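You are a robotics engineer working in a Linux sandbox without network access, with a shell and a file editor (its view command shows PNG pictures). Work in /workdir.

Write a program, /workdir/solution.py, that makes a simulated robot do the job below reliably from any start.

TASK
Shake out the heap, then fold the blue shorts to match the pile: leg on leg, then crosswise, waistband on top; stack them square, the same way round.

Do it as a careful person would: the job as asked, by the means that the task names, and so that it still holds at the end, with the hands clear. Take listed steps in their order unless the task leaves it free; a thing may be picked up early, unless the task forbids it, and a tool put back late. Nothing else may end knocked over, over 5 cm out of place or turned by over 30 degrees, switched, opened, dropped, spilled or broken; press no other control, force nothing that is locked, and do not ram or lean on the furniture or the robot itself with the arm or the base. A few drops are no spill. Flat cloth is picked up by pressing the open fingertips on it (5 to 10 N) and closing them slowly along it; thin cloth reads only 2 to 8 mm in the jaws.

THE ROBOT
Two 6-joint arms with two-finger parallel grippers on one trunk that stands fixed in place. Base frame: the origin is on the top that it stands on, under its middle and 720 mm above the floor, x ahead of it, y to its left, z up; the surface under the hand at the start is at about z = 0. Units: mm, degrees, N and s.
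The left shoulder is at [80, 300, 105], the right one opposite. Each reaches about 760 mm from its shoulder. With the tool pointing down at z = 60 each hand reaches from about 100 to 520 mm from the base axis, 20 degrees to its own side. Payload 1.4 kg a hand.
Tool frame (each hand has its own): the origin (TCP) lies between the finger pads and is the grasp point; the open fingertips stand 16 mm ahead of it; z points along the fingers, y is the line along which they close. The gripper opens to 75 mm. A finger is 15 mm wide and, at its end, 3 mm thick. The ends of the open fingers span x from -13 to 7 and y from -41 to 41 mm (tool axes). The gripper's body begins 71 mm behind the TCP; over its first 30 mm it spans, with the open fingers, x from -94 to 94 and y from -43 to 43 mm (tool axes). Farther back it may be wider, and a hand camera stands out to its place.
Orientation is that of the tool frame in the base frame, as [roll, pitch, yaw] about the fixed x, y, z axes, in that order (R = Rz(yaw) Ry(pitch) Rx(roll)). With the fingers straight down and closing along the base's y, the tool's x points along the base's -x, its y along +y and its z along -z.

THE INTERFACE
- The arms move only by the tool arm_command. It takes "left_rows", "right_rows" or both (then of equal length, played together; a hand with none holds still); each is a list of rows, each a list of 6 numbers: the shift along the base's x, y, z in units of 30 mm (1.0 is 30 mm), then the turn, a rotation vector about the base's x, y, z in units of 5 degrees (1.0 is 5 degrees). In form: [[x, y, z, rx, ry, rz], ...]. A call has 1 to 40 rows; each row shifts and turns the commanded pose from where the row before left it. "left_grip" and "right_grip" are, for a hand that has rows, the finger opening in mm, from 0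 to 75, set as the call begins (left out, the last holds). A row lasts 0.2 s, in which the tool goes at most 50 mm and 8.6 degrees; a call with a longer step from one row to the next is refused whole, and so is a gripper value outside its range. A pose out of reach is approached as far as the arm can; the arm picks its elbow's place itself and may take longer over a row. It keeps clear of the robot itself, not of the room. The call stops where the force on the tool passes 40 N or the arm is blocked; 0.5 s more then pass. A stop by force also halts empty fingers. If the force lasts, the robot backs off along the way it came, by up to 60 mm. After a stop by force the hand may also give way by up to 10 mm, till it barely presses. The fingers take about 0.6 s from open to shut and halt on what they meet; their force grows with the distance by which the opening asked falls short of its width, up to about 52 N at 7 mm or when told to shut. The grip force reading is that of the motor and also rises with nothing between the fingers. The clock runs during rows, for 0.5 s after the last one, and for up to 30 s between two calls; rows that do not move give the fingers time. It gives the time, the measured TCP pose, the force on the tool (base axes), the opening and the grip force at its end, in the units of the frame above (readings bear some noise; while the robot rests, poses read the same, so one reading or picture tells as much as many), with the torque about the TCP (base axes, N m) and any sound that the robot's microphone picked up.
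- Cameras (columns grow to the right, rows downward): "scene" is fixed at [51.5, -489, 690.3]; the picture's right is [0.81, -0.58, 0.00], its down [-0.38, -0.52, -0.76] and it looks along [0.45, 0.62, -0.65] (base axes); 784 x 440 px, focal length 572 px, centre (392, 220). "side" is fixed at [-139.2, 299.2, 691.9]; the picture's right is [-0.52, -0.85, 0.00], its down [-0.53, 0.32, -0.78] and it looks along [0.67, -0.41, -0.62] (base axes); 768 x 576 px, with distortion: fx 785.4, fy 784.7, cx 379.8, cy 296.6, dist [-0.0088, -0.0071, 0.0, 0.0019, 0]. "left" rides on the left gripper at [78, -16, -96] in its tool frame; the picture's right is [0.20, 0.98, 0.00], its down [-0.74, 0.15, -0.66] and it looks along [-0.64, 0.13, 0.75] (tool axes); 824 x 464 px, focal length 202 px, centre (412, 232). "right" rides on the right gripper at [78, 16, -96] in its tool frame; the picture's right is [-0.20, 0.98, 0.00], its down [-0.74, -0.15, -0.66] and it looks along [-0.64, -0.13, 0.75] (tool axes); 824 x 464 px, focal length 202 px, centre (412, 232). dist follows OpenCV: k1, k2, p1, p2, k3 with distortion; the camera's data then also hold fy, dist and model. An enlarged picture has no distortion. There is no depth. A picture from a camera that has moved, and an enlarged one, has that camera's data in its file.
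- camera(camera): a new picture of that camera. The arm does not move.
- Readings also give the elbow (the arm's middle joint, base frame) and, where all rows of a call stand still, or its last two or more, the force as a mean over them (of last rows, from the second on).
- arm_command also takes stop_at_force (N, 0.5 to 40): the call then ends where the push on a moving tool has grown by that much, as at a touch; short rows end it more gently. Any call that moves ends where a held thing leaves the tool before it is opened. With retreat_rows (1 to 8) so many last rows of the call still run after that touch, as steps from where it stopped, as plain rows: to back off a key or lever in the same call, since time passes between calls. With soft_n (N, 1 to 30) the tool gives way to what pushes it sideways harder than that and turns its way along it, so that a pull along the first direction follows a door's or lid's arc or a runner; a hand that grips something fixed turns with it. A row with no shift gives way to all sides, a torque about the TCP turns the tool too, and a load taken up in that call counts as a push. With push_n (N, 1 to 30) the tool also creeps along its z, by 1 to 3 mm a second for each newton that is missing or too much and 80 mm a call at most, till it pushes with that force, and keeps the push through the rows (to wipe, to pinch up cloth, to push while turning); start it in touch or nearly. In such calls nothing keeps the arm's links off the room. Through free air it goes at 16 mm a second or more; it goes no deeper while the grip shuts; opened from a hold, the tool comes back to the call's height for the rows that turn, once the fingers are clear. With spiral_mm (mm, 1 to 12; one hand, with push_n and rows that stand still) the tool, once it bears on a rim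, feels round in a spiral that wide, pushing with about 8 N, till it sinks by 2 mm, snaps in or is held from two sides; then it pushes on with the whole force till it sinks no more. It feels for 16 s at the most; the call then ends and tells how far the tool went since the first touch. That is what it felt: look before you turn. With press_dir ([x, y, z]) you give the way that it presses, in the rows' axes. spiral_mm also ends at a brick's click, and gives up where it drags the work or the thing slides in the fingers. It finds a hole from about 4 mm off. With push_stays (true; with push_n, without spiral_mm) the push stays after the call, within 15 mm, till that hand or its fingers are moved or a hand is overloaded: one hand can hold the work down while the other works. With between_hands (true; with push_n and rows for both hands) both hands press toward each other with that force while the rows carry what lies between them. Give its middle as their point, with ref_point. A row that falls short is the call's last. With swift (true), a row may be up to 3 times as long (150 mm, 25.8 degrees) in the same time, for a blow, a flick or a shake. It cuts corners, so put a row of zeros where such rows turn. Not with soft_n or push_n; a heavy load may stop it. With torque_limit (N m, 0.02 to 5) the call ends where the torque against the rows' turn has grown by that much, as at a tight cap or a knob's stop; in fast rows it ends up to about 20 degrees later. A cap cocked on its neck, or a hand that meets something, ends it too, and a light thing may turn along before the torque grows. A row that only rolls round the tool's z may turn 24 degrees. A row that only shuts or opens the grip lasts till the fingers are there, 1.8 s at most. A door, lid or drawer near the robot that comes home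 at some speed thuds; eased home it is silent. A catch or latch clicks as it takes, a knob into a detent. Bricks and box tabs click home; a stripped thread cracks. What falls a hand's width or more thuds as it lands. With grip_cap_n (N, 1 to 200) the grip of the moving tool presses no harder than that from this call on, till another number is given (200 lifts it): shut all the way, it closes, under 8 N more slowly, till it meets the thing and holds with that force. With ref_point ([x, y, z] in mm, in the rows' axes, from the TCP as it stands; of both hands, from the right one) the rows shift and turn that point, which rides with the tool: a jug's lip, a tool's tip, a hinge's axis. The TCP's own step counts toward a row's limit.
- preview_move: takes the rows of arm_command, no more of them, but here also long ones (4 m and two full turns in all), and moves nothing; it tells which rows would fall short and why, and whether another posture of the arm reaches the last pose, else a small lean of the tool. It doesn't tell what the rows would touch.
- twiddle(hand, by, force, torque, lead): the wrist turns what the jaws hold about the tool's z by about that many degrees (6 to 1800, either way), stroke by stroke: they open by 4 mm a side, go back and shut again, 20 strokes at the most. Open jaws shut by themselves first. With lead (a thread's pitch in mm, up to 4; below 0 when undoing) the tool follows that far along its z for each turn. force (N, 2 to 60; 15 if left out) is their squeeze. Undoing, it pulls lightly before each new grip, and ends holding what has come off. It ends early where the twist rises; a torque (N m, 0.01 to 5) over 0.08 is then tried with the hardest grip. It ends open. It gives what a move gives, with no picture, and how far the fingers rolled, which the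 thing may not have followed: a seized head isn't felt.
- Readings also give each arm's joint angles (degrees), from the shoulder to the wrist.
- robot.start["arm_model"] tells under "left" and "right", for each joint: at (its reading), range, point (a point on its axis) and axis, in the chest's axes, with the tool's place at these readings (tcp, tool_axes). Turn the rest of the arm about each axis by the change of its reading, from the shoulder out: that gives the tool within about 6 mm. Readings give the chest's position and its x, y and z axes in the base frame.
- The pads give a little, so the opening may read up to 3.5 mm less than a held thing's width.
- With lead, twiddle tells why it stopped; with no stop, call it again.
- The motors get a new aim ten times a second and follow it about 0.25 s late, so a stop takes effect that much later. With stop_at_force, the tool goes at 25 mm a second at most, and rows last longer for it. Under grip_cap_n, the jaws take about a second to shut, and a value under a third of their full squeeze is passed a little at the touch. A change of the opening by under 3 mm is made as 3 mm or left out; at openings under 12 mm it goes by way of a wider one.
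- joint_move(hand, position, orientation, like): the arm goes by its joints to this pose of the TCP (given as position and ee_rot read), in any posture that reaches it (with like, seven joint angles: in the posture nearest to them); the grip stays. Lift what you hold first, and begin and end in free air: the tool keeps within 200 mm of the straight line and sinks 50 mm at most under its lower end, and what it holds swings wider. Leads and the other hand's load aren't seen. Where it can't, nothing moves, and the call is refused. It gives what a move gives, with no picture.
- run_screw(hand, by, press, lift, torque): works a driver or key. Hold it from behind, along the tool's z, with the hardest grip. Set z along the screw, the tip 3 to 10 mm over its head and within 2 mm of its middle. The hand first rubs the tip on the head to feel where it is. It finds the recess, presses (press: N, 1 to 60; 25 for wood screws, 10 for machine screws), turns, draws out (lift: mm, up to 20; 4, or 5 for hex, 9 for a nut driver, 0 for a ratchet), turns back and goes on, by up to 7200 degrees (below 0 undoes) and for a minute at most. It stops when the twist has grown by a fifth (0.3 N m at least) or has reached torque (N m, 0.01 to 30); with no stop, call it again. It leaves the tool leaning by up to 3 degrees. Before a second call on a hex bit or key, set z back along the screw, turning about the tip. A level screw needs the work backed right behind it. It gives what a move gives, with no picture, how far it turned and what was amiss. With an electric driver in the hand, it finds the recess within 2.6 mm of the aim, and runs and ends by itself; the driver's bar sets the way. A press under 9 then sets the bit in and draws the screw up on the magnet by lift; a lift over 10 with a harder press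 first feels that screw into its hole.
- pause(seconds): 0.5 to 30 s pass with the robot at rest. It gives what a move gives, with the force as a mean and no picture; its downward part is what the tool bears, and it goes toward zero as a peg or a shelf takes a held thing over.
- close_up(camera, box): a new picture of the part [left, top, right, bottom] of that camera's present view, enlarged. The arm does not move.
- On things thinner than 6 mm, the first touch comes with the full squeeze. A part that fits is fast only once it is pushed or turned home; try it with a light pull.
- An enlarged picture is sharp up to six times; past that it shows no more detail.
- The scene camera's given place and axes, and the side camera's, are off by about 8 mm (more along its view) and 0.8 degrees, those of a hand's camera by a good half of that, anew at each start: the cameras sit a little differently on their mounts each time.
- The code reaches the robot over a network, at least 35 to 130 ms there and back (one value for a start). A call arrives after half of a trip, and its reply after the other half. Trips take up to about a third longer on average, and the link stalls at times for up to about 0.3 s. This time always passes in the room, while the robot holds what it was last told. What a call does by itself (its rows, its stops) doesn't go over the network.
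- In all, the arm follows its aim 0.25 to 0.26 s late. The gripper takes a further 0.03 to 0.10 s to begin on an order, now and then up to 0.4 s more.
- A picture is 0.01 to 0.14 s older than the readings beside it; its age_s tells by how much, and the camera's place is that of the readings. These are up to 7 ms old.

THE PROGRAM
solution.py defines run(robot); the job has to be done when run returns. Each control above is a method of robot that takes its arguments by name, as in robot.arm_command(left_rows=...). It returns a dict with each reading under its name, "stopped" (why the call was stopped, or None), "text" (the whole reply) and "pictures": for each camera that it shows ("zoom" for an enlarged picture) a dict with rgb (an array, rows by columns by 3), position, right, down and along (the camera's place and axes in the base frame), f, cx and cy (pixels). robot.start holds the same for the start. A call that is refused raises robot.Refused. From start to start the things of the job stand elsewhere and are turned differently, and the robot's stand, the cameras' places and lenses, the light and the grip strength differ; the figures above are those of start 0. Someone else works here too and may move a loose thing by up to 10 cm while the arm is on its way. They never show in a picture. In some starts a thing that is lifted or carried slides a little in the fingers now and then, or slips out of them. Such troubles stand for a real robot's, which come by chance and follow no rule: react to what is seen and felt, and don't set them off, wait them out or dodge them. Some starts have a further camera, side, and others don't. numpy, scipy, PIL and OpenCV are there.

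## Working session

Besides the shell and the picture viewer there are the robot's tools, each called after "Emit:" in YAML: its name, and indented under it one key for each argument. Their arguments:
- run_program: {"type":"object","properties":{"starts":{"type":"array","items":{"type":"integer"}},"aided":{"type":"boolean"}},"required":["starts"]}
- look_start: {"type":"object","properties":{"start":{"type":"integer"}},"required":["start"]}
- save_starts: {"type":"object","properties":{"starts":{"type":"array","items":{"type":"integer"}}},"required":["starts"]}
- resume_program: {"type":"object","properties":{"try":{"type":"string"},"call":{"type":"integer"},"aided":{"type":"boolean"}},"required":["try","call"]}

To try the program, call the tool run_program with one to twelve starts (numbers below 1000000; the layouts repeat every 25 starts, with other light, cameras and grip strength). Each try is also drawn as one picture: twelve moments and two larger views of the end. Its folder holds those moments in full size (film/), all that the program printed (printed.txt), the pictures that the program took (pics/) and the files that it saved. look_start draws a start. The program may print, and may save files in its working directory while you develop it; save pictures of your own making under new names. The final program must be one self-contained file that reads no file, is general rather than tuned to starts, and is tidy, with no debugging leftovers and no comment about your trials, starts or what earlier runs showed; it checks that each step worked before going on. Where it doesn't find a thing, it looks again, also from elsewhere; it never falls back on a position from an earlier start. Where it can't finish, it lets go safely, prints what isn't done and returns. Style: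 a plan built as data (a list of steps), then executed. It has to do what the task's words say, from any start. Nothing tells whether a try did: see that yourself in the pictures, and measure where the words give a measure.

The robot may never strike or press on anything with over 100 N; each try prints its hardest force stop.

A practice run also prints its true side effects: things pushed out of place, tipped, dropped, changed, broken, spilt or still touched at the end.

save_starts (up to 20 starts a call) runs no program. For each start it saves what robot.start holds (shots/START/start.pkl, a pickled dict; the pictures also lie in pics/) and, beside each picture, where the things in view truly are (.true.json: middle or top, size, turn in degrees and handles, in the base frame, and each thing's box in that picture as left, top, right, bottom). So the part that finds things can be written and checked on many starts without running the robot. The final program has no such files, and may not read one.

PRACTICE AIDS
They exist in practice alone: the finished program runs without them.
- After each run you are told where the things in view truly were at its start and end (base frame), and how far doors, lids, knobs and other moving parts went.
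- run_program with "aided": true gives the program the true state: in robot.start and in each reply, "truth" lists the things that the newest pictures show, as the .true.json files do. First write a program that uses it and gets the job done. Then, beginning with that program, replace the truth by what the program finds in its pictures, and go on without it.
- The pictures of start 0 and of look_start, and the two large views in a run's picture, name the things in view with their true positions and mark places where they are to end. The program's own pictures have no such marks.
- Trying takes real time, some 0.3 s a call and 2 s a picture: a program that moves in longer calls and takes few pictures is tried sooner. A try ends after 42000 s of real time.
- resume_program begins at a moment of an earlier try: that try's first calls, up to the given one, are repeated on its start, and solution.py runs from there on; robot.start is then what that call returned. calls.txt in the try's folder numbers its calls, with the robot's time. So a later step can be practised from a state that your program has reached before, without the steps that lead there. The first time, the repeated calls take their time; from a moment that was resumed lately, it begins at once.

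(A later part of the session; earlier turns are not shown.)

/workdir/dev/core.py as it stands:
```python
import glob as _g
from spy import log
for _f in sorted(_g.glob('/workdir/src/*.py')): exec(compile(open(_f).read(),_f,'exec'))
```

```bash
cd /workdir && ls && cat dev/mk.sh && cat dev/mock.py && cat dev/mock2.py 2>/dev/null; wc -l src/*.py dev/*.py
```

```text
dev
old
pics
runs
shots
solution.py
src
start0
view
for s in "$@"; do python3 dev/mock2.py $s; echo == $s; grep -v "camera\|shift\|pressed\|shut" /tmp/mock/log.txt | awk '/TROUBLE/{print;next} /^pinch/{if($2>6)print;next} {for(i=1;i<=NF;i++) if($i=="fault" && ($(i+1)>100 || $(i+3)>28)) print}' | sed 's/F\[0 0 0\]//g' | cut -c1-240; done
import sys,os,pickle,json,glob,numpy as np; sys.path.insert(0,'/workdir/dev')
from kin import Kin,Rot
import core
class Refused(Exception): pass
class Mock:
    Refused=Refused
    def __init__(s,n):
        s.start=pickle.load(open(f'/workdir/shots/{n}/start.pkl','rb')); s.k={h:Kin(h) for h in core.HANDS}; s.t=0; s.w={h:75 for h in core.HANDS}
        s.p={h:(np.array(s.start[h+'_position']),Rot.from_euler('xyz',s.start[h+'_ee_rot'],degrees=True).as_matrix()) for h in core.HANDS}
        s.truth=s.start['truth']=sum([json.load(open(f))['things'] for f in glob.glob(f'/workdir/shots/{n}/pics/*.true.json')],[]); s.pl=core.Planner()
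    def q(s): return np.array([s.k[h].ik(*s.p[h]) for h in core.HANDS])
    def reading(s,text=''):
        r=dict(time_s=round(s.t,1),stopped=None,text=text)
        for h,q,sg in zip(core.HANDS,s.q(),(-1,1)):
            r.update({h+'_position':list(s.p[h][0]),h+'_wrist_force':[0,0,0],h+'_grip_width':s.w[h],h+'_joint angles':[sg*q[0],q[1],0,q[2],q[3],90+sg*q[4],sg*q[5]]})
        return r
    def arm_command(s,**kw):
        worst=0; jump=0; assert len(kw['left_rows'])<=40
        for rows in zip(kw['left_rows'],kw['right_rows']):
            q0=s.q()
            for h,row in zip(core.HANDS,np.array(rows)):
                f=3 if kw.get('swift') else 1; assert np.linalg.norm(row[:3])*30<=50*f and np.linalg.norm(row[3:])*5<=8.6*f
                s.p[h]=(s.p[h][0]+row[:3]*30,Rot.from_rotvec(row[3:]*5,degrees=True).as_matrix()@s.p[h][1]); s.w[h]=max(4,kw.get(h+'_grip',s.w[h]))
            s.t+=.2; os.environ.get("V") and s.pl.cost(s.q(),{})[0]>60 and min(s.p[h][0][2] for h in s.p)>0 and print(round(s.t,1),round(s.pl.cost(s.q(),{})[0]),s.q().round().tolist(),[s.p[h][0].round().tolist() for h in s.p]); worst=max(worst,s.pl.cost(s.q(),{})[0]*(min(s.p[h][0][2] for h in s.p)>0)); jump=max(jump,abs(s.q()-q0).max())
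        s.t+=.6
        return s.reading(f'fault {worst:.1f} jump {jump:.0f} q {s.q().round().astype(int).tolist()}')
    def camera(s,camera):
        p=dict(s.start['pictures'][camera])
        if camera in core.HANDS:
            R0=Rot.from_euler('xyz',s.start[camera+'_ee_rot'],degrees=True).as_matrix(); P,R=s.p[camera]; D=R@R0.T
            p['position']=P+D@(np.array(p['position'])-s.start[camera+'_position'])
            for k in('right','down','along'): p[k]=D@p[k]
        return dict(pictures={camera:p},truth=s.truth)
    def close_up(s,camera,box): return dict(pictures={'zoom':s.camera(camera)['pictures'][camera]},truth=s.truth)
if __name__=='__main__':
    os.environ['START']=sys.argv[1]; os.makedirs('/tmp/mock',exist_ok=True); os.chdir('/tmp/mock'); open('log.txt','w')
    sys.path.insert(0,'/workdir'); import solution; solution.run(Mock(int(sys.argv[1])%25))
# kinematic dry run with drawn cloth
import sys,os; sys.path.insert(0,'/workdir/dev'); sys.path.insert(0,'/workdir')
from mock import *; import exp,core; from core import *; from data import saved
os.environ['START']=sys.argv[1]; os.makedirs('/tmp/mock',exist_ok=True); os.chdir('/tmp/mock'); open('log.txt','w')
m=Mock(int(sys.argv[1])%25)
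class Fake:
    def __init__(s,P): s.P=np.array(P,float); s.place=np.zeros(3); s.axes=np.eye(3)
    def sort(s,pts): return 2*filled(s.g,s.P).astype(np.float32)-1
    def lines(s,pts): return np.zeros(pts.shape[:2])+.1
def fake(e,P): f=Fake(P); f.g=e.grid; return View(e.grid,[f])
def survey(s):
    t=s.r.truth['folded shorts']; s.pile=Frame(Frame(np.array(t['centre'][:2]),t['yaw']-90).place([-136,-145]),t['yaw']-90); c=s.pile.place([136,145])
    s.arms.planner.bumps[2:]=[(c,180,45)]; s.far=c[0]+210; s.desk=Frame(np.array([0,c[1]+410]),0); s.grid=Grid(s.desk.place([400,0]),(340,360),2.); s.arms.travel(LOOKS[0])
    v=saved('012',25,'heap')[0]; F=lambda oc:Frame(np.array(oc[3][:2]),heading(np.subtract(oc[2],oc[3])))
    s.view=fake(s,F(s.oc()).place(F(v.R.truth(v.n)['own_corners']).local(v.outline)))
def look(s):
    t=s.arms.tips()[:,:2]; s.arms.travel(LOOKS[0],{0:75,1:75}); f=Frame(t.mean(0),heading(t[0]-t[1])-90); T=s.r.truth['blue shorts']
    if abs(f.angle)<5:
        T['own_corners']=[list(p)+[0] for p in f.place([[300,-250],[300,250],[0,180],[0,-180]])]; T['neck']=list(f.origin)+[0]; L=300
        s.view=fake(s,f.place([[-10,-175],[L,-250],[L,-15],[L-100,0],[L,15],[L,250],[-10,175]]))
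    else: s.view=fake(s,Frame(t[0]+[20,25],-80).place(HALVED))
exp.Exp.survey=survey; exp.Exp.look=look; exp.Exp.draw=lambda *a:0; core.shift_seen=lambda *a:(np.zeros(2),0); exp.Exp.end=lambda *a:0
import solution; solution.run(m)
   58 src/a_head.py
  282 src/b_arms.py
  162 src/c_pics.py
  122 src/d_cal.py
   70 src/e_eyes.py
  114 src/f_shapes.py
  119 src/g_hands.py
  147 src/h_job.py
   24 dev/ba.py
   39 dev/ba2.py
   46 dev/cal1.py
   34 dev/cal2.py
    3 dev/core.py
   53 dev/data.py
    4 dev/ed.py
   18 dev/exp.py
   10 dev/hov.py
   12 dev/joff.py
   41 dev/kin.py
   21 dev/looksearch.py
   30 dev/m.py
    9 dev/m2.py
   37 dev/mock.py
   23 dev/mock2.py
   11 dev/pv.py
   93 dev/rig.py
   12 dev/sheet.py
   15 dev/smoke.py
   28 dev/spy.py
   17 dev/survey.py
   18 dev/survey2.py
    8 dev/t.py
   24 dev/tops.py
   16 dev/vis.py
    6 dev/vs.py
 1726 total
```

```bash
cd /workdir && cat src/a_head.py src/b_arms.py
```

```text
"""Shake out a heap of shorts, fold them like those on the pile and stack them there.

Lengths are in mm and angles in degrees, in the robot's base frame. Hands are numbered:
0 is the left one and 1 the right one.
"""
import itertools
import re
from dataclasses import dataclass, replace

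import cv2
import numpy as np
from scipy.spatial.distance import cdist
from scipy.spatial.transform import Rotation

HANDS = ("left", "right")
UP = np.array([0.0, 0.0, 1.0])


class Trouble(Exception):
    """A step did not work."""


def unit(v):
    v = np.asarray(v, float)
    return v / np.maximum(np.linalg.norm(v, axis=-1, keepdims=True), 1e-9)


def norm(v):
    return np.linalg.norm(v, axis=-1)


def wrap(angle):
    return (angle + 180) % 360 - 180


def heading(v):
    return np.degrees(np.arctan2(v[..., 1], v[..., 0]))


def along(angle):
    return np.stack([np.cos(np.radians(angle)), np.sin(np.radians(angle))], -1)


def at(point, z):
    return np.array([point[0], point[1], z], float)


def spin(axis, angle):
    """Rotation matrices about the x (0), y (1) or z (2) axis."""
    c, s = np.cos(np.radians(angle)), np.sin(np.radians(angle))
    i, j = (axis + 1) % 3, (axis + 2) % 3
    turn = np.zeros(np.shape(angle) + (3, 3))
    turn[..., axis, axis] = 1
    turn[..., i, i] = turn[..., j, j] = c
    turn[..., j, i], turn[..., i, j] = s, -s
    return turn


# ---------------------------------------------------------------------------- the arms' geometry

BASES = np.array([[60.0, 300.0, 105.0], [60.0, -300.0, 105.0]])
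JOINT_LOW = np.array([-145.0, -84.0, 30.0, -20.0, -55.0, -115.0])
JOINT_HIGH = np.array([145.0, 114.0, 170.0, 85.0, 55.0, 115.0])
JOINT_SPRING = np.radians([80.0, 80.0, 80.0, 10.0, 10.0, 10.0]) * 1000  # N mm a degree
FINGERTIP = 16.0
PARKED = np.array([[30, -10, 80, 80, 0, 0], [-30, -10, 80, 80, 0, 0]], float)
# Balls that wrap an arm: twelve along its links, then those of the hand in tool axes.
HAND_BALLS = np.array([[[-40, 30, -75], [-40, -30, -75], [-25, 30, -35], [-25, -30, -35],
                        [0, 30, 5], [0, -30, 5], [25, -8 * side, -90], [78, -16 * side, -96],
                        [-75, 0, -90]] for side in (1, -1)], float)
BALL_RADII = np.array([45, 45, 35, 35, 58, 60, 48, 35, 40, 35, 42, 35,
                       35, 35, 20, 20, 10, 10, 12, 22, 20], float)
OFF_THE_TABLE = [4, 8, 9, 12, 13, 19, 20]


def skeleton(q):
    """Fingertip places, tool axes and ball centres for joint angles of shape (..., 2, 6)."""
    axes = spin(2, q[..., 0])
    shoulder = BASES + 20 * axes[..., 0]
    elbow = shoulder + 264 * (axes @ spin(1, q[..., 1]))[..., 2]
    wrist = elbow + 252.25 * (axes @ spin(1, q[..., 1] + q[..., 2] - 13.76))[..., 2]
    axes = axes @ spin(1, q[..., 1:4].sum(-1))
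    knuckle = wrist + 74 * axes[..., 2]
    motor = knuckle - 50 * axes[..., 0]
    axes = axes @ spin(0, q[..., 4]) @ spin(2, q[..., 5])
    tcp = knuckle + 166.2 * axes[..., 2] + 43.95 * axes[..., 0]
    links = [0 * tcp + BASES - 70 * UP]
    links += [shoulder + (elbow - shoulder) * t for t in (0, 1 / 3, 2 / 3)]
    links += [elbow + (wrist - elbow) * t for t in (0, 0.25, 0.5, 0.75, 1)]
    links += [knuckle, motor, knuckle + 50 * axes[..., 2]]
    hand = tcp[..., None, :] + HAND_BALLS @ np.swapaxes(axes, -1, -2)
    return tcp + FINGERTIP * axes[..., 2], axes, np.concatenate([np.stack(links, -2), hand], -2)


class Body:
    """The arms as they truly stand, their joints being off from the readings by these errors.

    The readings are zeroed so that they nearly give the hands' true places in the home posture.
    """

    def __init__(self, home, errors=0.0):
        self.home, self.errors = home, errors
        self.shift = 0.85 * (skeleton(home)[0] - skeleton(home + errors)[0])

    def __call__(self, q):
        tips, axes, balls = skeleton(q + self.errors)
        return tips + self.shift, axes, balls + self.shift[..., None, :]


def facing(axes):
    """The way a hand faces, away from its camera, once it is swung to point straight down."""
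    return np.degrees(np.arctan2(-axes[..., 1, 0] - axes[..., 0, 1],
                                 axes[..., 1, 1] - axes[..., 0, 0]))


@dataclass
class Aim:
    """A place for the fingertips, and how the hand should stand there as far as it can."""
    point: np.ndarray
    yaw: float             # the way it faces; the jaws close across that
    level: float = 0.0     # 1 where the jaws may slant no more than the lean asks
    lean: tuple = (0, 0)   # the level part of the way that the fingers point


class Planner:
    """Finds joint angles for both arms that keep clear of the robot, the table and the pile."""

    def __init__(self, body):
        self.body = body
        # Middle, radius and height of what stands on the table; at first the arms' own plates.
        self.bumps = [(base[:2], 110, 25) for base in BASES]

    def misfit(self, q, aims, near):
        """What is wrong with postures (n, 2, 6): the faults, and what is only less good."""
        tips, axes, balls = self.body(q)
        apart = norm(balls[:, 0, 3:, None] - balls[:, 1, None, 3:])
        apart -= BALL_RADII[3:, None] + BALL_RADII[3:]
        own = norm(balls[:, :, 9:, None] - balls[:, :, None, :4])
        own -= BALL_RADII[9:, None] + BALL_RADII[:4]
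        pole = norm(balls[..., :2]) - BALL_RADII
        out = ((balls[:, :, 9] - BASES)[..., :2] * along(q[..., 0])).sum(-1)
        body = balls[:, :, OFF_THE_TABLE]
        height = body[..., 2] - BALL_RADII[OFF_THE_TABLE]
        for middle, radius, top in self.bumps:
            height = height - top * np.clip((radius + 60 - norm(body[..., :2] - middle)) / 60, 0, 1)
        hinges = [3 * (JOINT_LOW - q), 3 * (q - JOINT_HIGH), 0.3 * (38 - apart.min(1)),
                  0.3 * (38 - apart.min(2)), 0.3 * (38 - own.min(3)), 0.3 * (90 - pole),
                  75 - out, 0.5 * (16 - height)]
        faults = [np.maximum(h, 0).reshape(len(q), -1) for h in hinges]
        wishes = []
        for h in (0, 1):
            aim = aims.get(h)
            wishes.append((q[:, h] - near[h]) * (0.01 if aim else 0.1))
            if aim:
                slant = axes[:, h, None, :, 1] @ at(aim.lean, -1)
                faults += [tips[:, h] - aim.point, 40 * aim.level * slant]
                wishes += [2.5 * (axes[:, h, :, 2] - unit(at(aim.lean, -1))), q[:, h, 4:5] / 50,
                           (1.2 + 4 * aim.level) * (along(facing(axes[:, h])) - along(aim.yaw))]
        return np.hstack(faults), np.hstack(wishes)

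    def solve(self, q, aims, near=None, rounds=8):
        """The best posture for the aims, from q on; a hand with no aim stays at near."""
        near = q if near is None else near
        probes = np.vstack([np.zeros(12), 0.02 * np.eye(12)]).reshape(13, 2, 6)
        for _ in range(rounds):
            r = np.hstack(self.misfit(q + probes, aims, near))
            slope = (r[1:] - r[0]) / 0.02
            steps = [np.linalg.solve(slope @ slope.T + d * np.eye(12), -slope @ r[0])
                     for d in (0.001, 0.005, 0.03, 0.3, 5.0)]
            trials = q + np.reshape(steps, (-1, 2, 6))
            mend = np.linalg.solve(slope @ slope.T + 0.3 * np.eye(12), slope)
            mended = trials - (np.hstack(self.misfit(trials, aims, near)) @ mend.T).reshape(-1, 2, 6)
            trials = np.concatenate([trials, mended, [q]])
            costs = (np.hstack(self.misfit(trials, aims, near)) ** 2).sum(1)
            q = trials[costs.argmin()]
            if costs[-1] - costs.min() < 0.003:
                break
        return q

    def cost(self, q, aims):
        faults, wishes = self.misfit(q[None], aims, q)
        return (faults ** 2).sum(), (wishes ** 2).sum()

    def afresh(self, q, aims, tilt=0.0):
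        """Like solve, but from where each aimed hand would stand alone, tilted outward so far."""
        guess = q.copy()
        for h, aim in aims.items():
            out, alone = aim.point[:2] - BASES[h, :2], PARKED.copy()
            far = np.clip(norm(out), 200, 600)
            roll = np.clip(wrap(heading(out) - aim.yaw), -110, 110)
            alone[h] = [heading(out), far / 6 - 25, 130 - far / 7, 70, 0, roll]
            lean = np.add(aim.lean, np.tan(np.radians(tilt)) * unit(out))
            guess[h] = self.solve(alone, {h: replace(aim, lean=lean)})[h]
        return self.solve(guess, aims, rounds=25)


# ---------------------------------------------------------------------------- moving the arms

def eased(length, step):
    """Fractions of a way, one for each row, that start and end gently."""
    count = int(np.ceil(1.3 * length / step)) + 1
    t = np.arange(1, count + 1) / count
    return 0.4 * t + 0.6 * t * t * (3 - 2 * t)


class Arms:
    """Plays joint paths as rows, and makes up for the give in the joints."""

    def __init__(self, robot):
        self.robot, self.reading = robot, robot.start
        self.q = self.measured()      # where the arms are meant to be
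        self.bias = np.zeros((2, 6))  # what is added to that in the commands
        self.planner = Planner(Body(self.q))

    @property
    def body(self):
        return self.planner.body

    def measured(self):
        angles = np.array([self.reading[name + "_joint angles"] for name in HANDS])
        angles = np.delete(angles, 2, axis=1) - [0, 0, 0, 0, 90, 0]
        return angles * [[-1, 1, 1, 1, -1, -1], [1, 1, 1, 1, 1, 1]]

    def tips(self):
        return self.body(self.measured())[0]

    def width(self, h):
        return self.reading[HANDS[h] + "_grip_width"]

    def strain(self):
        return max(norm(self.reading[name + "_wrist_force"]) for name in HANDS)

    def aim(self, h):
        tips, axes, _ = self.body(self.q)
        return Aim(tips[h], facing(axes[h]))

    @staticmethod
    def rows(path):
        tips, axes, _ = skeleton(np.array(path))
        shifts = np.diff(tips - FINGERTIP * axes[..., 2], axis=0)
        turns = Rotation.from_matrix((axes[1:] @ np.swapaxes(axes[:-1], -1, -2)).reshape(-1, 3, 3))
        return np.dstack([shifts / 30, turns.as_rotvec(degrees=True).reshape(-1, 2, 3) / 5])

    @staticmethod
    def size(rows):
        """How long rows are, 1 being the longest plain row."""
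        return np.maximum(norm(rows[..., :3]) / 1.63, norm(rows[..., 3:]) / 1.68).max(-1)

    def play(self, path, grips=None, bias=None, swift=False, **options):
        """Goes through the postures, one a row, while the bias fades to the one given."""
        bias = self.bias if bias is None else bias
        sent = [self.q + self.bias]
        for i, q in enumerate(path):
            q, last = q + self.bias + (bias - self.bias) * (i + 1) / len(path), sent[-1]
            parts = int(self.size(self.rows([last, q]))[0] / (2.7 if swift else 0.9)) + 1
            sent += [last + (q - last) * (k + 1) / parts for k in range(parts)]
        self.q, self.bias, stops = path[-1], bias, 0
        while len(sent) > 1:
            rows = self.rows(sent[:41])
            call = {name + "_rows": rows[:, h].tolist() for h, name in enumerate(HANDS)}
            call.update({HANDS[h] + "_grip": width for h, width in (grips or {}).items()})
            if self.size(rows).max() > 1:
                call["swift"] = True
            self.reading = self.robot.arm_command(**call, **options)
            short = [int(n) for n in re.findall(r"row (\d+)", self.reading["text"])]
            sent = sent[max(1, min(short, default=len(rows))):]
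            if self.reading["stopped"]:
                stops += 1
                if stops > 2 or "blocked" not in self.reading["stopped"] or self.strain() > 15:
                    self.q, self.bias = self.measured(), np.zeros((2, 6))
                    raise Trouble(f"the arms were stopped ({self.reading['stopped']})")
                # An arm that only trailed too far behind is led on from where it has got to.
                sent = [*np.linspace(self.measured(), sent[0], 5), *sent[1:]]

    def wait(self, rows=1, grips=None, **options):
        self.play([self.q] * rows, grips, **options)

    def travel(self, goal, grips=None, clear=130):
        """Takes empty hands to a posture, keeping the fingertips high on the way."""
        start = self.q
        fine = [start + (goal - start) * t for t in np.linspace(0, 1, 21)]
        ends = self.body(np.array([start, goal]))[0]
        path = []
        for t in eased(self.size(self.rows(fine)).sum(), 2.0)[:-1]:
            q = start + (goal - start) * t
            tips, axes, _ = self.body(q)
            least = np.minimum(clear, (ends[..., 2] + 1.5 * norm((tips - ends)[..., :2])).min(0))
            aims = {h: Aim(at(tips[h], least[h]), facing(axes[h]), lean=axes[h, :2, 2])
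                    for h in (0, 1) if tips[h, 2] < least[h] - 1}
            path.append(self.planner.solve(q, aims))
        self.play(path + [goal], grips, np.zeros((2, 6)), swift=True)

    def route(self, stops, step, q=None):
        """Postures that take the fingertips straight from stop to stop, each {hand: Aim}."""
        q = near = self.q if q is None else q
        tips, axes, _ = self.body(q)
        hands = list(stops[0])
        first = {h: replace(stops[0][h], point=tips[h], yaw=facing(axes[h])) for h in hands}
        table = np.array([[np.r_[s[h].point, s[h].yaw, s[h].level, s[h].lean] for h in hands]
                          for s in [first] + stops])
        table[..., 3] = np.unwrap(table[..., 3], period=360, axis=0)
        legs = np.diff(table, axis=0)
        marks = np.r_[0, np.cumsum((norm(legs[..., :3]) + abs(legs[..., 3])).max(1) + 1e-6)]
        path = []
        for mark in eased(marks[-1], step) * marks[-1]:
            row = np.apply_along_axis(lambda v: np.interp(mark, marks, v), 0, table)
            aims = {h: Aim(v[:3], v[3], v[4] ** 4, v[5:]) for h, v in zip(hands, row)}
            near = np.array([q[h] if h in aims else near[h] for h in (0, 1)])
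            q = self.planner.solve(q, aims, near)
            path.append(q)
        return path

    def carry(self, stops, step=40, grips=None, keep_bias=False):
        bias = self.bias.copy()
        if not keep_bias:
            bias[list(stops[0])] = 0
        self.play(self.route(stops, step), grips, bias, swift=step > 40)

    def settle(self, hands, within=2.5, tries=3):
        """Leads the commands on until the hands have got to where they are meant to be."""
        for _ in range(tries):
            lag = self.q - self.measured()
            off = norm(self.tips() - self.body(self.q)[0]) + abs(lag[:, 3:5]).max(1)
            late = [h for h in hands if off[h] > within + 1]
            if not late or self.strain() > 12:
                return
            bias = self.bias.copy()
            bias[late] = np.clip(bias + lag, -6, 6)[late]
            self.play([self.q], bias=bias)

    def press(self, aims, force):
        """Sets the fingertips down, leading each joint on by what gives a push straight down."""
        path = self.route([aims], 15)
        nudged = path[-1] + np.eye(6)[:, None, :] * 0.1
        rise = (self.body(nudged)[0] - self.body(path[-1])[0])[..., 2].T / np.radians(0.1)
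        bias = self.bias.copy()
        bias[list(aims)] -= (force * rise / JOINT_SPRING)[list(aims)]
        self.play(path + path[-1:], bias=bias)
```

```bash
cd /workdir && cat src/c_pics.py src/d_cal.py src/e_eyes.py
```

```text
# ---------------------------------------------------------------------------- pictures

def blueness(rgb):
    rgb = rgb.astype(np.float32) + 8
    return np.log(2 * rgb[..., 2] / (rgb[..., 0] + rgb[..., 1]))


def blurred(layer, cells):
    return cv2.GaussianBlur(layer.astype(np.float32), (0, 0), cells)


def disc(radius):
    size = 2 * int(round(radius)) + 1
    return cv2.getStructuringElement(cv2.MORPH_ELLIPSE, (size, size))


def grown(mask, radius):
    """A mask grown by so many cells, or shrunk if they are fewer than none."""
    change = cv2.dilate if radius > 0 else cv2.erode
    return change(mask.astype(np.uint8), disc(abs(radius))) > 0


class Grid:
    """Square cells on the table around a middle; rows run along the heading given."""

    def __init__(self, middle, half, cell, angle=0.0):
        self.middle, self.cell = np.asarray(middle, float)[:2], cell
        self.axes = np.array([along(angle), along(angle + 90)])
        self.half = (np.ones(2) * half / cell).astype(int)
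        self.shape = tuple(2 * self.half + 1)
        self.points = self.place(np.stack(np.indices(self.shape), -1))

    def place(self, cells):
        return self.middle + (cells - self.half) * self.cell @ self.axes

    def cells(self, points):
        return (np.asarray(points)[..., :2] - self.middle) @ self.axes.T / self.cell + self.half

    def raised(self, z):
        return np.dstack([self.points, np.zeros(self.shape) + z])

    def read(self, layer, points):
        cells = np.clip(np.rint(self.cells(points)).astype(int), 0, 2 * self.half)
        return layer[cells[..., 0], cells[..., 1]]

    def outline(self, mask):
        """Points 2 mm apart, anticlockwise round the largest patch."""
        found, _ = cv2.findContours(mask.astype(np.uint8), cv2.RETR_EXTERNAL, cv2.CHAIN_APPROX_NONE)
        line = self.place(max(found, key=cv2.contourArea)[:, 0, ::-1])
        line = (np.roll(line, 1, 0) + 2 * line + np.roll(line, -1, 0)) / 4
        way = np.r_[0, np.cumsum(norm(np.diff(line, axis=0)))]
        return np.stack([np.interp(np.arange(0, way[-1], 2), way, v) for v in line.T], 1)


class Picture:
    """A picture from a hand's camera, with that camera's place, axes (as columns) and lens."""

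    def __init__(self, data, h, q, home):
        self.h, self.q, self.home = h, q, home
        self.rgb = np.ascontiguousarray(data["rgb"], np.uint8)
        self.place = np.array(data["position"], float)
        self.axes = np.array([data["right"], data["down"], data["along"]], float).T
        self.focus, self.centre = data["f"], np.array([data["cx"], data["cy"]], float)
        blue, red = blueness(self.rgb[::4, ::4]).ravel(), self.rgb[::4, ::4, 0].ravel()
        warm = blue <= max(-0.12, blue.min())
        wood = warm & (red >= np.percentile(red[warm], 75))
        self.wood_blue, self.wood_red = np.median(blue[wood]), np.median(red[wood])
        tips, axes, balls = skeleton(q)
        self.mount = (self.place - tips[h]) @ axes[h], axes[h].T @ self.axes
        self.errors = np.zeros(12)
        self.clear = np.ones(self.rgb.shape[:2], np.uint8)  # 0 where an arm is in the way
        for ball in [*balls[h, :4], *balls[1 - h, :9]]:
            depth = (ball - self.place) @ self.axes[:, 2]
            if depth > 80:
                middle = tuple(int(v) for v in self.pixels(ball))
                cv2.circle(self.clear, middle, int(self.focus * 55 / depth), 0, -1)

    def camera(self, errors):
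        """The camera's place and axes, given the errors of six joints, its seat and its turn."""
        tips, axes, _ = Body(self.home, errors[..., None, :6])(self.q)
        tip, tool = tips[..., self.h, :], axes[..., self.h, :, :]
        turn = Rotation.from_rotvec(errors[..., 9:], degrees=True).as_matrix()
        seat = (tool * (self.mount[0] + errors[..., None, 6:9])).sum(-1)
        return tip + seat, tool @ turn @ self.mount[1]

    def corrected(self, errors):
        self.errors, (self.place, self.axes) = errors, self.camera(errors)
        return self

    def pixels(self, points):
        seen = (points - self.place) @ self.axes
        return self.centre + self.focus * seen[..., :2] / np.maximum(seen[..., 2:], 1e-2)

    def rays(self, pixels):
        """Directions in the camera's own axes."""
        flat = (pixels - self.centre) / self.focus
        return unit(np.concatenate([flat, np.ones_like(flat[..., :1])], -1))

    def sample(self, points):
        """The colours in which points appear, and which of them are in view."""
        uv = self.pixels(points).astype(np.float32)
        inside = cv2.remap(self.clear, uv, None, cv2.INTER_NEAREST) > 0
        return cv2.remap(self.rgb, uv, None, cv2.INTER_LINEAR, None, cv2.BORDER_REPLICATE), inside

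    def sort(self, points):
        """1 where points appear on blue cloth, -1 where on wood, 0 where hidden or unseen."""
        rgb, inside = self.sample(points)
        rgb = cv2.GaussianBlur(rgb, (0, 0), 0.7)
        blue = blueness(rgb) - self.wood_blue
        cloth = grown(grown(blue > 0.43, -1), 2) & (blue > 0.3)
        wood = grown((blue < 0.15) & (rgb[..., 0] > 0.42 * self.wood_red), 1) & ~cloth
        return (1.0 * cloth - wood).astype(np.float32) * inside

    def lines(self, points):
        """How much a raster of points, 1 mm apart, looks like thin dark lines on the cloth."""
        shade = blurred(np.log(self.sample(points)[0][..., 1:].sum(-1) + 10), 1)
        dark = cv2.morphologyEx(shade, cv2.MORPH_BLACKHAT, disc(4))
        return np.minimum(dark, 0.1) * grown(self.sort(points) > 0, -3)


class View:
    """Cloth at one height, as from above: it is where no picture shows wood."""

    def __init__(self, grid, pictures, z=3.0, barred=False):
        self.grid, self.pictures, self.z = grid, pictures, z
        votes = np.array([picture.sort(grid.raised(z)) for picture in pictures])
        self.sorts = np.where(votes.min(0) < 0, -1, votes.max(0)).astype(np.float32)
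        blue = grown(grown((self.sorts > 0) & ~np.array(barred), -2), 2)
        count, labels, stats, _ = cv2.connectedComponentsWithStats(blue.astype(np.uint8))
        if count < 2 or stats[1:, 4].max() * grid.cell ** 2 < 8000:
            raise Trouble("no blue cloth is in view")
        self.cloth = grown(labels == 1 + stats[1:, 4].argmax(), 2) & (self.sorts > 0)
        self.points = grid.points[self.cloth]
        self.area = len(self.points) * grid.cell ** 2
        self.outline = grid.outline(self.cloth)

    def corners(self):
        """Tip, outward direction and angle of each corner of the outline."""
        line = self.outline
        before, after = (unit(np.roll(line, k, 0) - line) for k in (11, -11))
        angles = (heading(before) - heading(after)) % 360
        sharpest = np.min([np.roll(angles, k) for k in range(-9, 10)], 0)
        free = self.grid.read(grown(self.sorts < 0, 5), line)
        return [(line[i], along(heading(after[i]) + angles[i] / 2 + 180), angles[i])
                for i in np.flatnonzero((angles <= sharpest) & (angles < 135) & free)]

    def lines(self, grid):
        return np.max([picture.lines(grid.raised(self.z)) for picture in self.pictures], 0)

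    def creases(self, points):
        """How strongly the cloth's colour changes at these points, as at an edge or a fold."""
        low, high = points.reshape(-1, 2).min(0), points.reshape(-1, 2).max(0)
        fine = Grid((low + high) / 2, (high - low) / 2 + 10, 1.0)
        layers = []
        for picture in self.pictures:
            rgb, seen = picture.sample(fine.raised(self.z))
            shade = blurred(np.log(rgb[..., 1:].sum(-1) + 10), 1)
            change = cv2.morphologyEx(shade, cv2.MORPH_GRADIENT, disc(2))
            layers.append(change * grown(seen, -4))
        return fine.read(np.max(layers, 0), points)


# ---------------------------------------------------------------------------- truing the cameras

GRIPPER_OUTLINE = np.array([[345, 180], [480, 180], [625, 300], [560, 464], [265, 464], [200, 300]])
# The likely errors of a hand's camera: those that last, and those of a single picture.
LASTING = np.array([0.5, 0.25, 0.25, 2.1, 1.4, 2.7, 1.2, 1.2, 1.5, 0.3, 0.3, 0.3])
PASSING = np.array([0.19, 0.2, 0.05, 0.05, 0.38, 0.2, 1.0, 1.0, 1.0, 0.08, 0.08, 0.08])


class Landmarks:
    """Features of a picture: as marks on the table top, and as directions into the room."""

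    TABLE = Grid((250, -150), (550, 750), 2.0).raised(0)
    AROUND, ABOVE = np.meshgrid(np.arange(-180, 180, 0.25), np.radians(np.arange(-55, 35, 0.25)))
    ROOM = 1e6 * np.dstack([along(AROUND), np.tan(ABOVE)])

    def __init__(self, picture):
        self.picture = picture
        self.grey = cv2.GaussianBlur(np.log(picture.rgb @ np.float32([0.5, 0.3, 0.2]) + 20),
                                     (0, 0), 0.7)
        self.free = cv2.fillPoly(np.full(self.grey.shape, 255, np.uint8), [GRIPPER_OUTLINE], 0)
        self.kinds = [self.find(self.TABLE), self.find(self.ROOM)]

    def find(self, points):
        uv = self.picture.pixels(points).astype(np.float32)
        free = cv2.erode(cv2.remap(self.free, uv, None, cv2.INTER_NEAREST), np.ones((15, 15)))
        x, y, width, height = cv2.boundingRect(free)
        if min(width, height) < 30:
            return None
        uv, free = uv[y:y + height, x:x + width], free[y:y + height, x:x + width]
        flat = cv2.remap(self.grey, uv, None, cv2.INTER_LINEAR, None, cv2.BORDER_REPLICATE)
        flat -= cv2.GaussianBlur(flat, (0, 0), 12)
        flat /= np.sqrt(cv2.GaussianBlur(flat * flat, (0, 0), 12)) + 0.02
        flat = np.clip(128 + 60 * flat, 0, 255).astype(np.uint8)
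        sift = cv2.SIFT_create(1200, contrastThreshold=0.02, edgeThreshold=12)
        keys = list({key.pt: key for key in sift.detect(flat, free)}.values())
        if len(keys) < 10:
            return None
        for key in keys:
            key.angle = 0
        keys, looks = sift.compute(flat, keys)
        spots = np.float32([key.pt for key in keys])
        rays = self.picture.rays(cv2.remap(uv, spots[None], None, cv2.INTER_LINEAR)[0])
        return spots + np.float32([x, y]), unit(np.sqrt(looks)).astype(np.float32), rays

    def shared(self, other, kind):
        """Pairs of rays, one of each camera, that go to the same feature."""
        a, b = self.kinds[kind], other.kinds[kind]
        if a is None or b is None:
            return np.zeros((0, 2, 3))
        unlike = 2 - 2 * a[1] @ b[1].T
        unlike[cdist(a[0], b[0]) > (75, 100)[kind]] = 0.9
        match, (best, second) = unlike.argmin(1), np.partition(unlike, 1, axis=1)[:, :2].T
        good = (unlike.argmin(0)[match] == np.arange(len(match))) & (best < 0.6 * second)
        good = np.flatnonzero(good & (best < 0.2))
        good = good[np.argsort(best[good])[:80]]
        return np.stack([a[2][good], b[2][match[good]]], 1)


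def true_up(loose, fixed=(), lasting=0.0):
    """Moves the loose pictures' cameras till all agree; gives each hand's lasting errors."""
    marks, pictures = [*loose, *fixed], [mark.picture for mark in loose]
    pairs = [(i, j) for i in range(len(loose)) for j in range(i + 1, len(marks))]
    ties = []
    for kind in (0, 1):
        rays = [marks[i].shared(marks[j], kind) for i, j in pairs]
        ties.append((np.repeat(pairs, [len(r) for r in rays], axis=0), np.concatenate(rays)))

    def gaps(moved=0, *camera):
        places = np.array([mark.picture.place for mark in marks])
        axes = np.array([mark.picture.axes for mark in marks])
        if camera:
            places[moved], axes[moved] = camera
        (eye, ray), (far_eye, far_ray) = [
            (places[who], np.einsum("nkij,nkj->nki", axes[who], rays)) for who, rays in ties]
        depth = -eye[..., 2] / np.minimum(ray[..., 2], -0.05)
        hits = (eye + ray * depth[..., None])[..., :2]
        planes = np.cross(far_eye[:, :1] - far_eye[:, 1:], far_ray)
        skew = (planes[:, 0] * far_ray[:, 1]).sum(1) / (norm(planes).mean(1) + 10)
        return np.vstack([(hits[:, 0] - hits[:, 1]) / (0.005 * norm(depth))[:, None],
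                          np.outer(skew / 0.003, [1, 0])])

    owners = np.eye(2)[:, [picture.h for picture in pictures]]
    effect = np.vstack([np.kron(owners, lasting * np.eye(12)),
                        np.kron(np.eye(len(loose)), np.diag(PASSING))])
    x = np.zeros(len(effect))
    for scale in (25, 20, 14, 10, 7, 5, 3, 2, 2, 1.4, 1, 1):
        gap = gaps()
        weight = 1 / (1 + (gap ** 2).sum(1, keepdims=True) / scale ** 2)
        slope = effect @ [((gaps(i, *camera) - gap) * weight).ravel() / 1e-3
                          for i, picture in enumerate(pictures)
                          for camera in zip(*picture.camera(picture.errors + 1e-3 * np.eye(12)))]
        step = -np.linalg.solve(slope @ slope.T + np.eye(len(x)), slope @ (gap * weight).ravel() + x)
        x += step
        for picture, change in zip(pictures, (step @ effect).reshape(-1, 12)):
            picture.corrected(picture.errors + change)
    return lasting * x[:24].reshape(2, 12)


# The ends of the left hand's open fingers in its pictures, as pixels from their tips.
FINGER_ENDS = np.array([[[-1, 0], [1, 0], [2, 8], [-1, 26], [-22, 26]],
                        [[-1, 0], [1, 0], [18, 26], [-8, 26], [-6, 10]]])


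def mount_error(pictures):
    """How far a hand's camera sits from its given place (tool axes), judged by the fingertips."""
    last, h = pictures[-1], pictures[-1].h
    light = np.log(np.max([picture.rgb.max(-1) for picture in pictures], 0) + np.float32(40))
    tips, axes, _ = skeleton(last.q)
    ends = tips[h] + np.array([[5, -39.4, 0], [5, 39.4, 0]]) @ axes[h].T
    across, gaps = [], []
    for end, shape in zip(ends, FINGER_ENDS[::-1] * [-1, 1] if h else FINGER_ENDS):
        wedge = cv2.fillPoly(np.ones((36, 49), np.float32), [np.int32(shape + [24, 9])], 0)
        u, v = np.rint(last.pixels(end)).astype(int)
        likeness = cv2.matchTemplate(light[v - 34:v + 52, u - 49:u + 50], wedge,
                                     cv2.TM_CCOEFF_NORMED, mask=np.float32(grown(wedge == 0, 4)))
        _, best, _, spot = cv2.minMaxLoc(np.nan_to_num(likeness, posinf=0))
        ray = last.axes @ last.rays(np.add(spot, (u - 25, v - 25)))
        across.append((np.eye(3) - np.outer(ray, ray)) * (best > 0.6))
        gaps.append(across[-1] @ (end - last.place))
    return np.linalg.solve(sum(across) + 0.05 * np.eye(3), sum(gaps)) @ axes[h]


# ---------------------------------------------------------------------------- looking

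# Postures from which the hands' cameras look down on the table; the first sees its middle best.
LOOKS = np.array([[[-24, -21, 53, 83, -4, -87], [-26, 5, 61, 82, -54, 93]],
                  [[26, 5, 61, 82, 54, -93], [24, -21, 53, 83, 4, 87]],
                  [[66, -17, 90, 83, 36, -108], [-70, -10, 80, 83, -36, 105]]], float)


class Eyes:
    """Takes pictures, and brings them all into one frame."""

    def __init__(self, robot, arms):
        self.robot, self.arms, self.marks, self.errors = robot, arms, [], np.zeros((2, 12))

    def take(self, h):
        data = self.robot.camera(camera=HANDS[h])["pictures"][HANDS[h]]
        picture = Picture(data, h, self.arms.measured(), self.arms.body.home)
        return picture.corrected(self.errors[h].copy())

    def enlarged(self, picture, points):
        """A sharper picture of these points, from a camera that has not moved since."""
        uv, size = picture.pixels(points), np.array(picture.rgb.shape[1::-1])
        low = np.clip(uv.min(0) - 15, 0, size - 60)
        high = np.clip(uv.max(0) + 15, low + 60, size)
        data = self.robot.close_up(camera=HANDS[picture.h], box=[int(v) for v in (*low, *high)])
        large = Picture(data["pictures"]["zoom"], picture.h, picture.q, picture.home)
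        large.place, large.axes, large.wood_blue = picture.place, picture.axes, picture.wood_blue
        return large

    def pose(self, looks, hands):
        goal = self.arms.q.copy()
        goal[list(hands)] = looks[list(hands)]
        self.arms.travel(goal, dict.fromkeys(hands, 75))
        self.arms.wait()
        return [self.take(h) for h in hands]

    def survey(self):
        pictures = [picture for looks in LOOKS[::-1] for picture in self.pose(looks, (0, 1))]
        self.errors[:, 6:9] = [mount_error(pictures[h::2]) for h in (0, 1)]
        self.marks = [Landmarks(p.corrected(self.errors[p.h].copy())) for p in pictures]
        self.errors += true_up(self.marks, lasting=LASTING)
        self.arms.planner.body = Body(self.arms.body.home, self.errors[:, :6])
        return pictures

    def look(self, looks, hands=(0, 1)):
        pictures = self.pose(looks, hands)
        true_up([Landmarks(picture) for picture in pictures], self.marks)
        return pictures


def shift_seen(picture, view, point):
    """Where a close picture shows a point of a view, less that point; and the misfit there."""
    patch, field = Grid(point, 66, 1.0), Grid(point, 96, 1.0)
    weight = np.exp(-norm(patch.points - point) ** 2 / (2 * 33 ** 2))
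    weight /= weight.sum()

    def slid(now, before):
        return cv2.matchTemplate(np.float32(now), np.float32(before * weight), cv2.TM_CCORR)

    now, before = picture.sort(field.raised(view.z)), view.grid.read(view.sorts, patch.points)
    misfit = sum(slid((now == -sort) + 0.05 * (now == 0), before == sort) for sort in (1, -1))
    now, before = (blurred(lines, 1) - blurred(lines, 6)
                   for lines in (picture.lines(field.raised(view.z)), view.lines(patch)))
    likeness = slid(now, before) / np.sqrt(slid(now ** 2, (before ** 2 * weight).sum()) + 1e-9)
    shifts = Grid((0, 0), 30, 1.0).points
    cost = misfit - 0.08 * likeness + 7e-5 * norm(shifts) ** 2
    best = np.unravel_index(cost.argmin(), cost.shape)
    return shifts[best], misfit[best]
```

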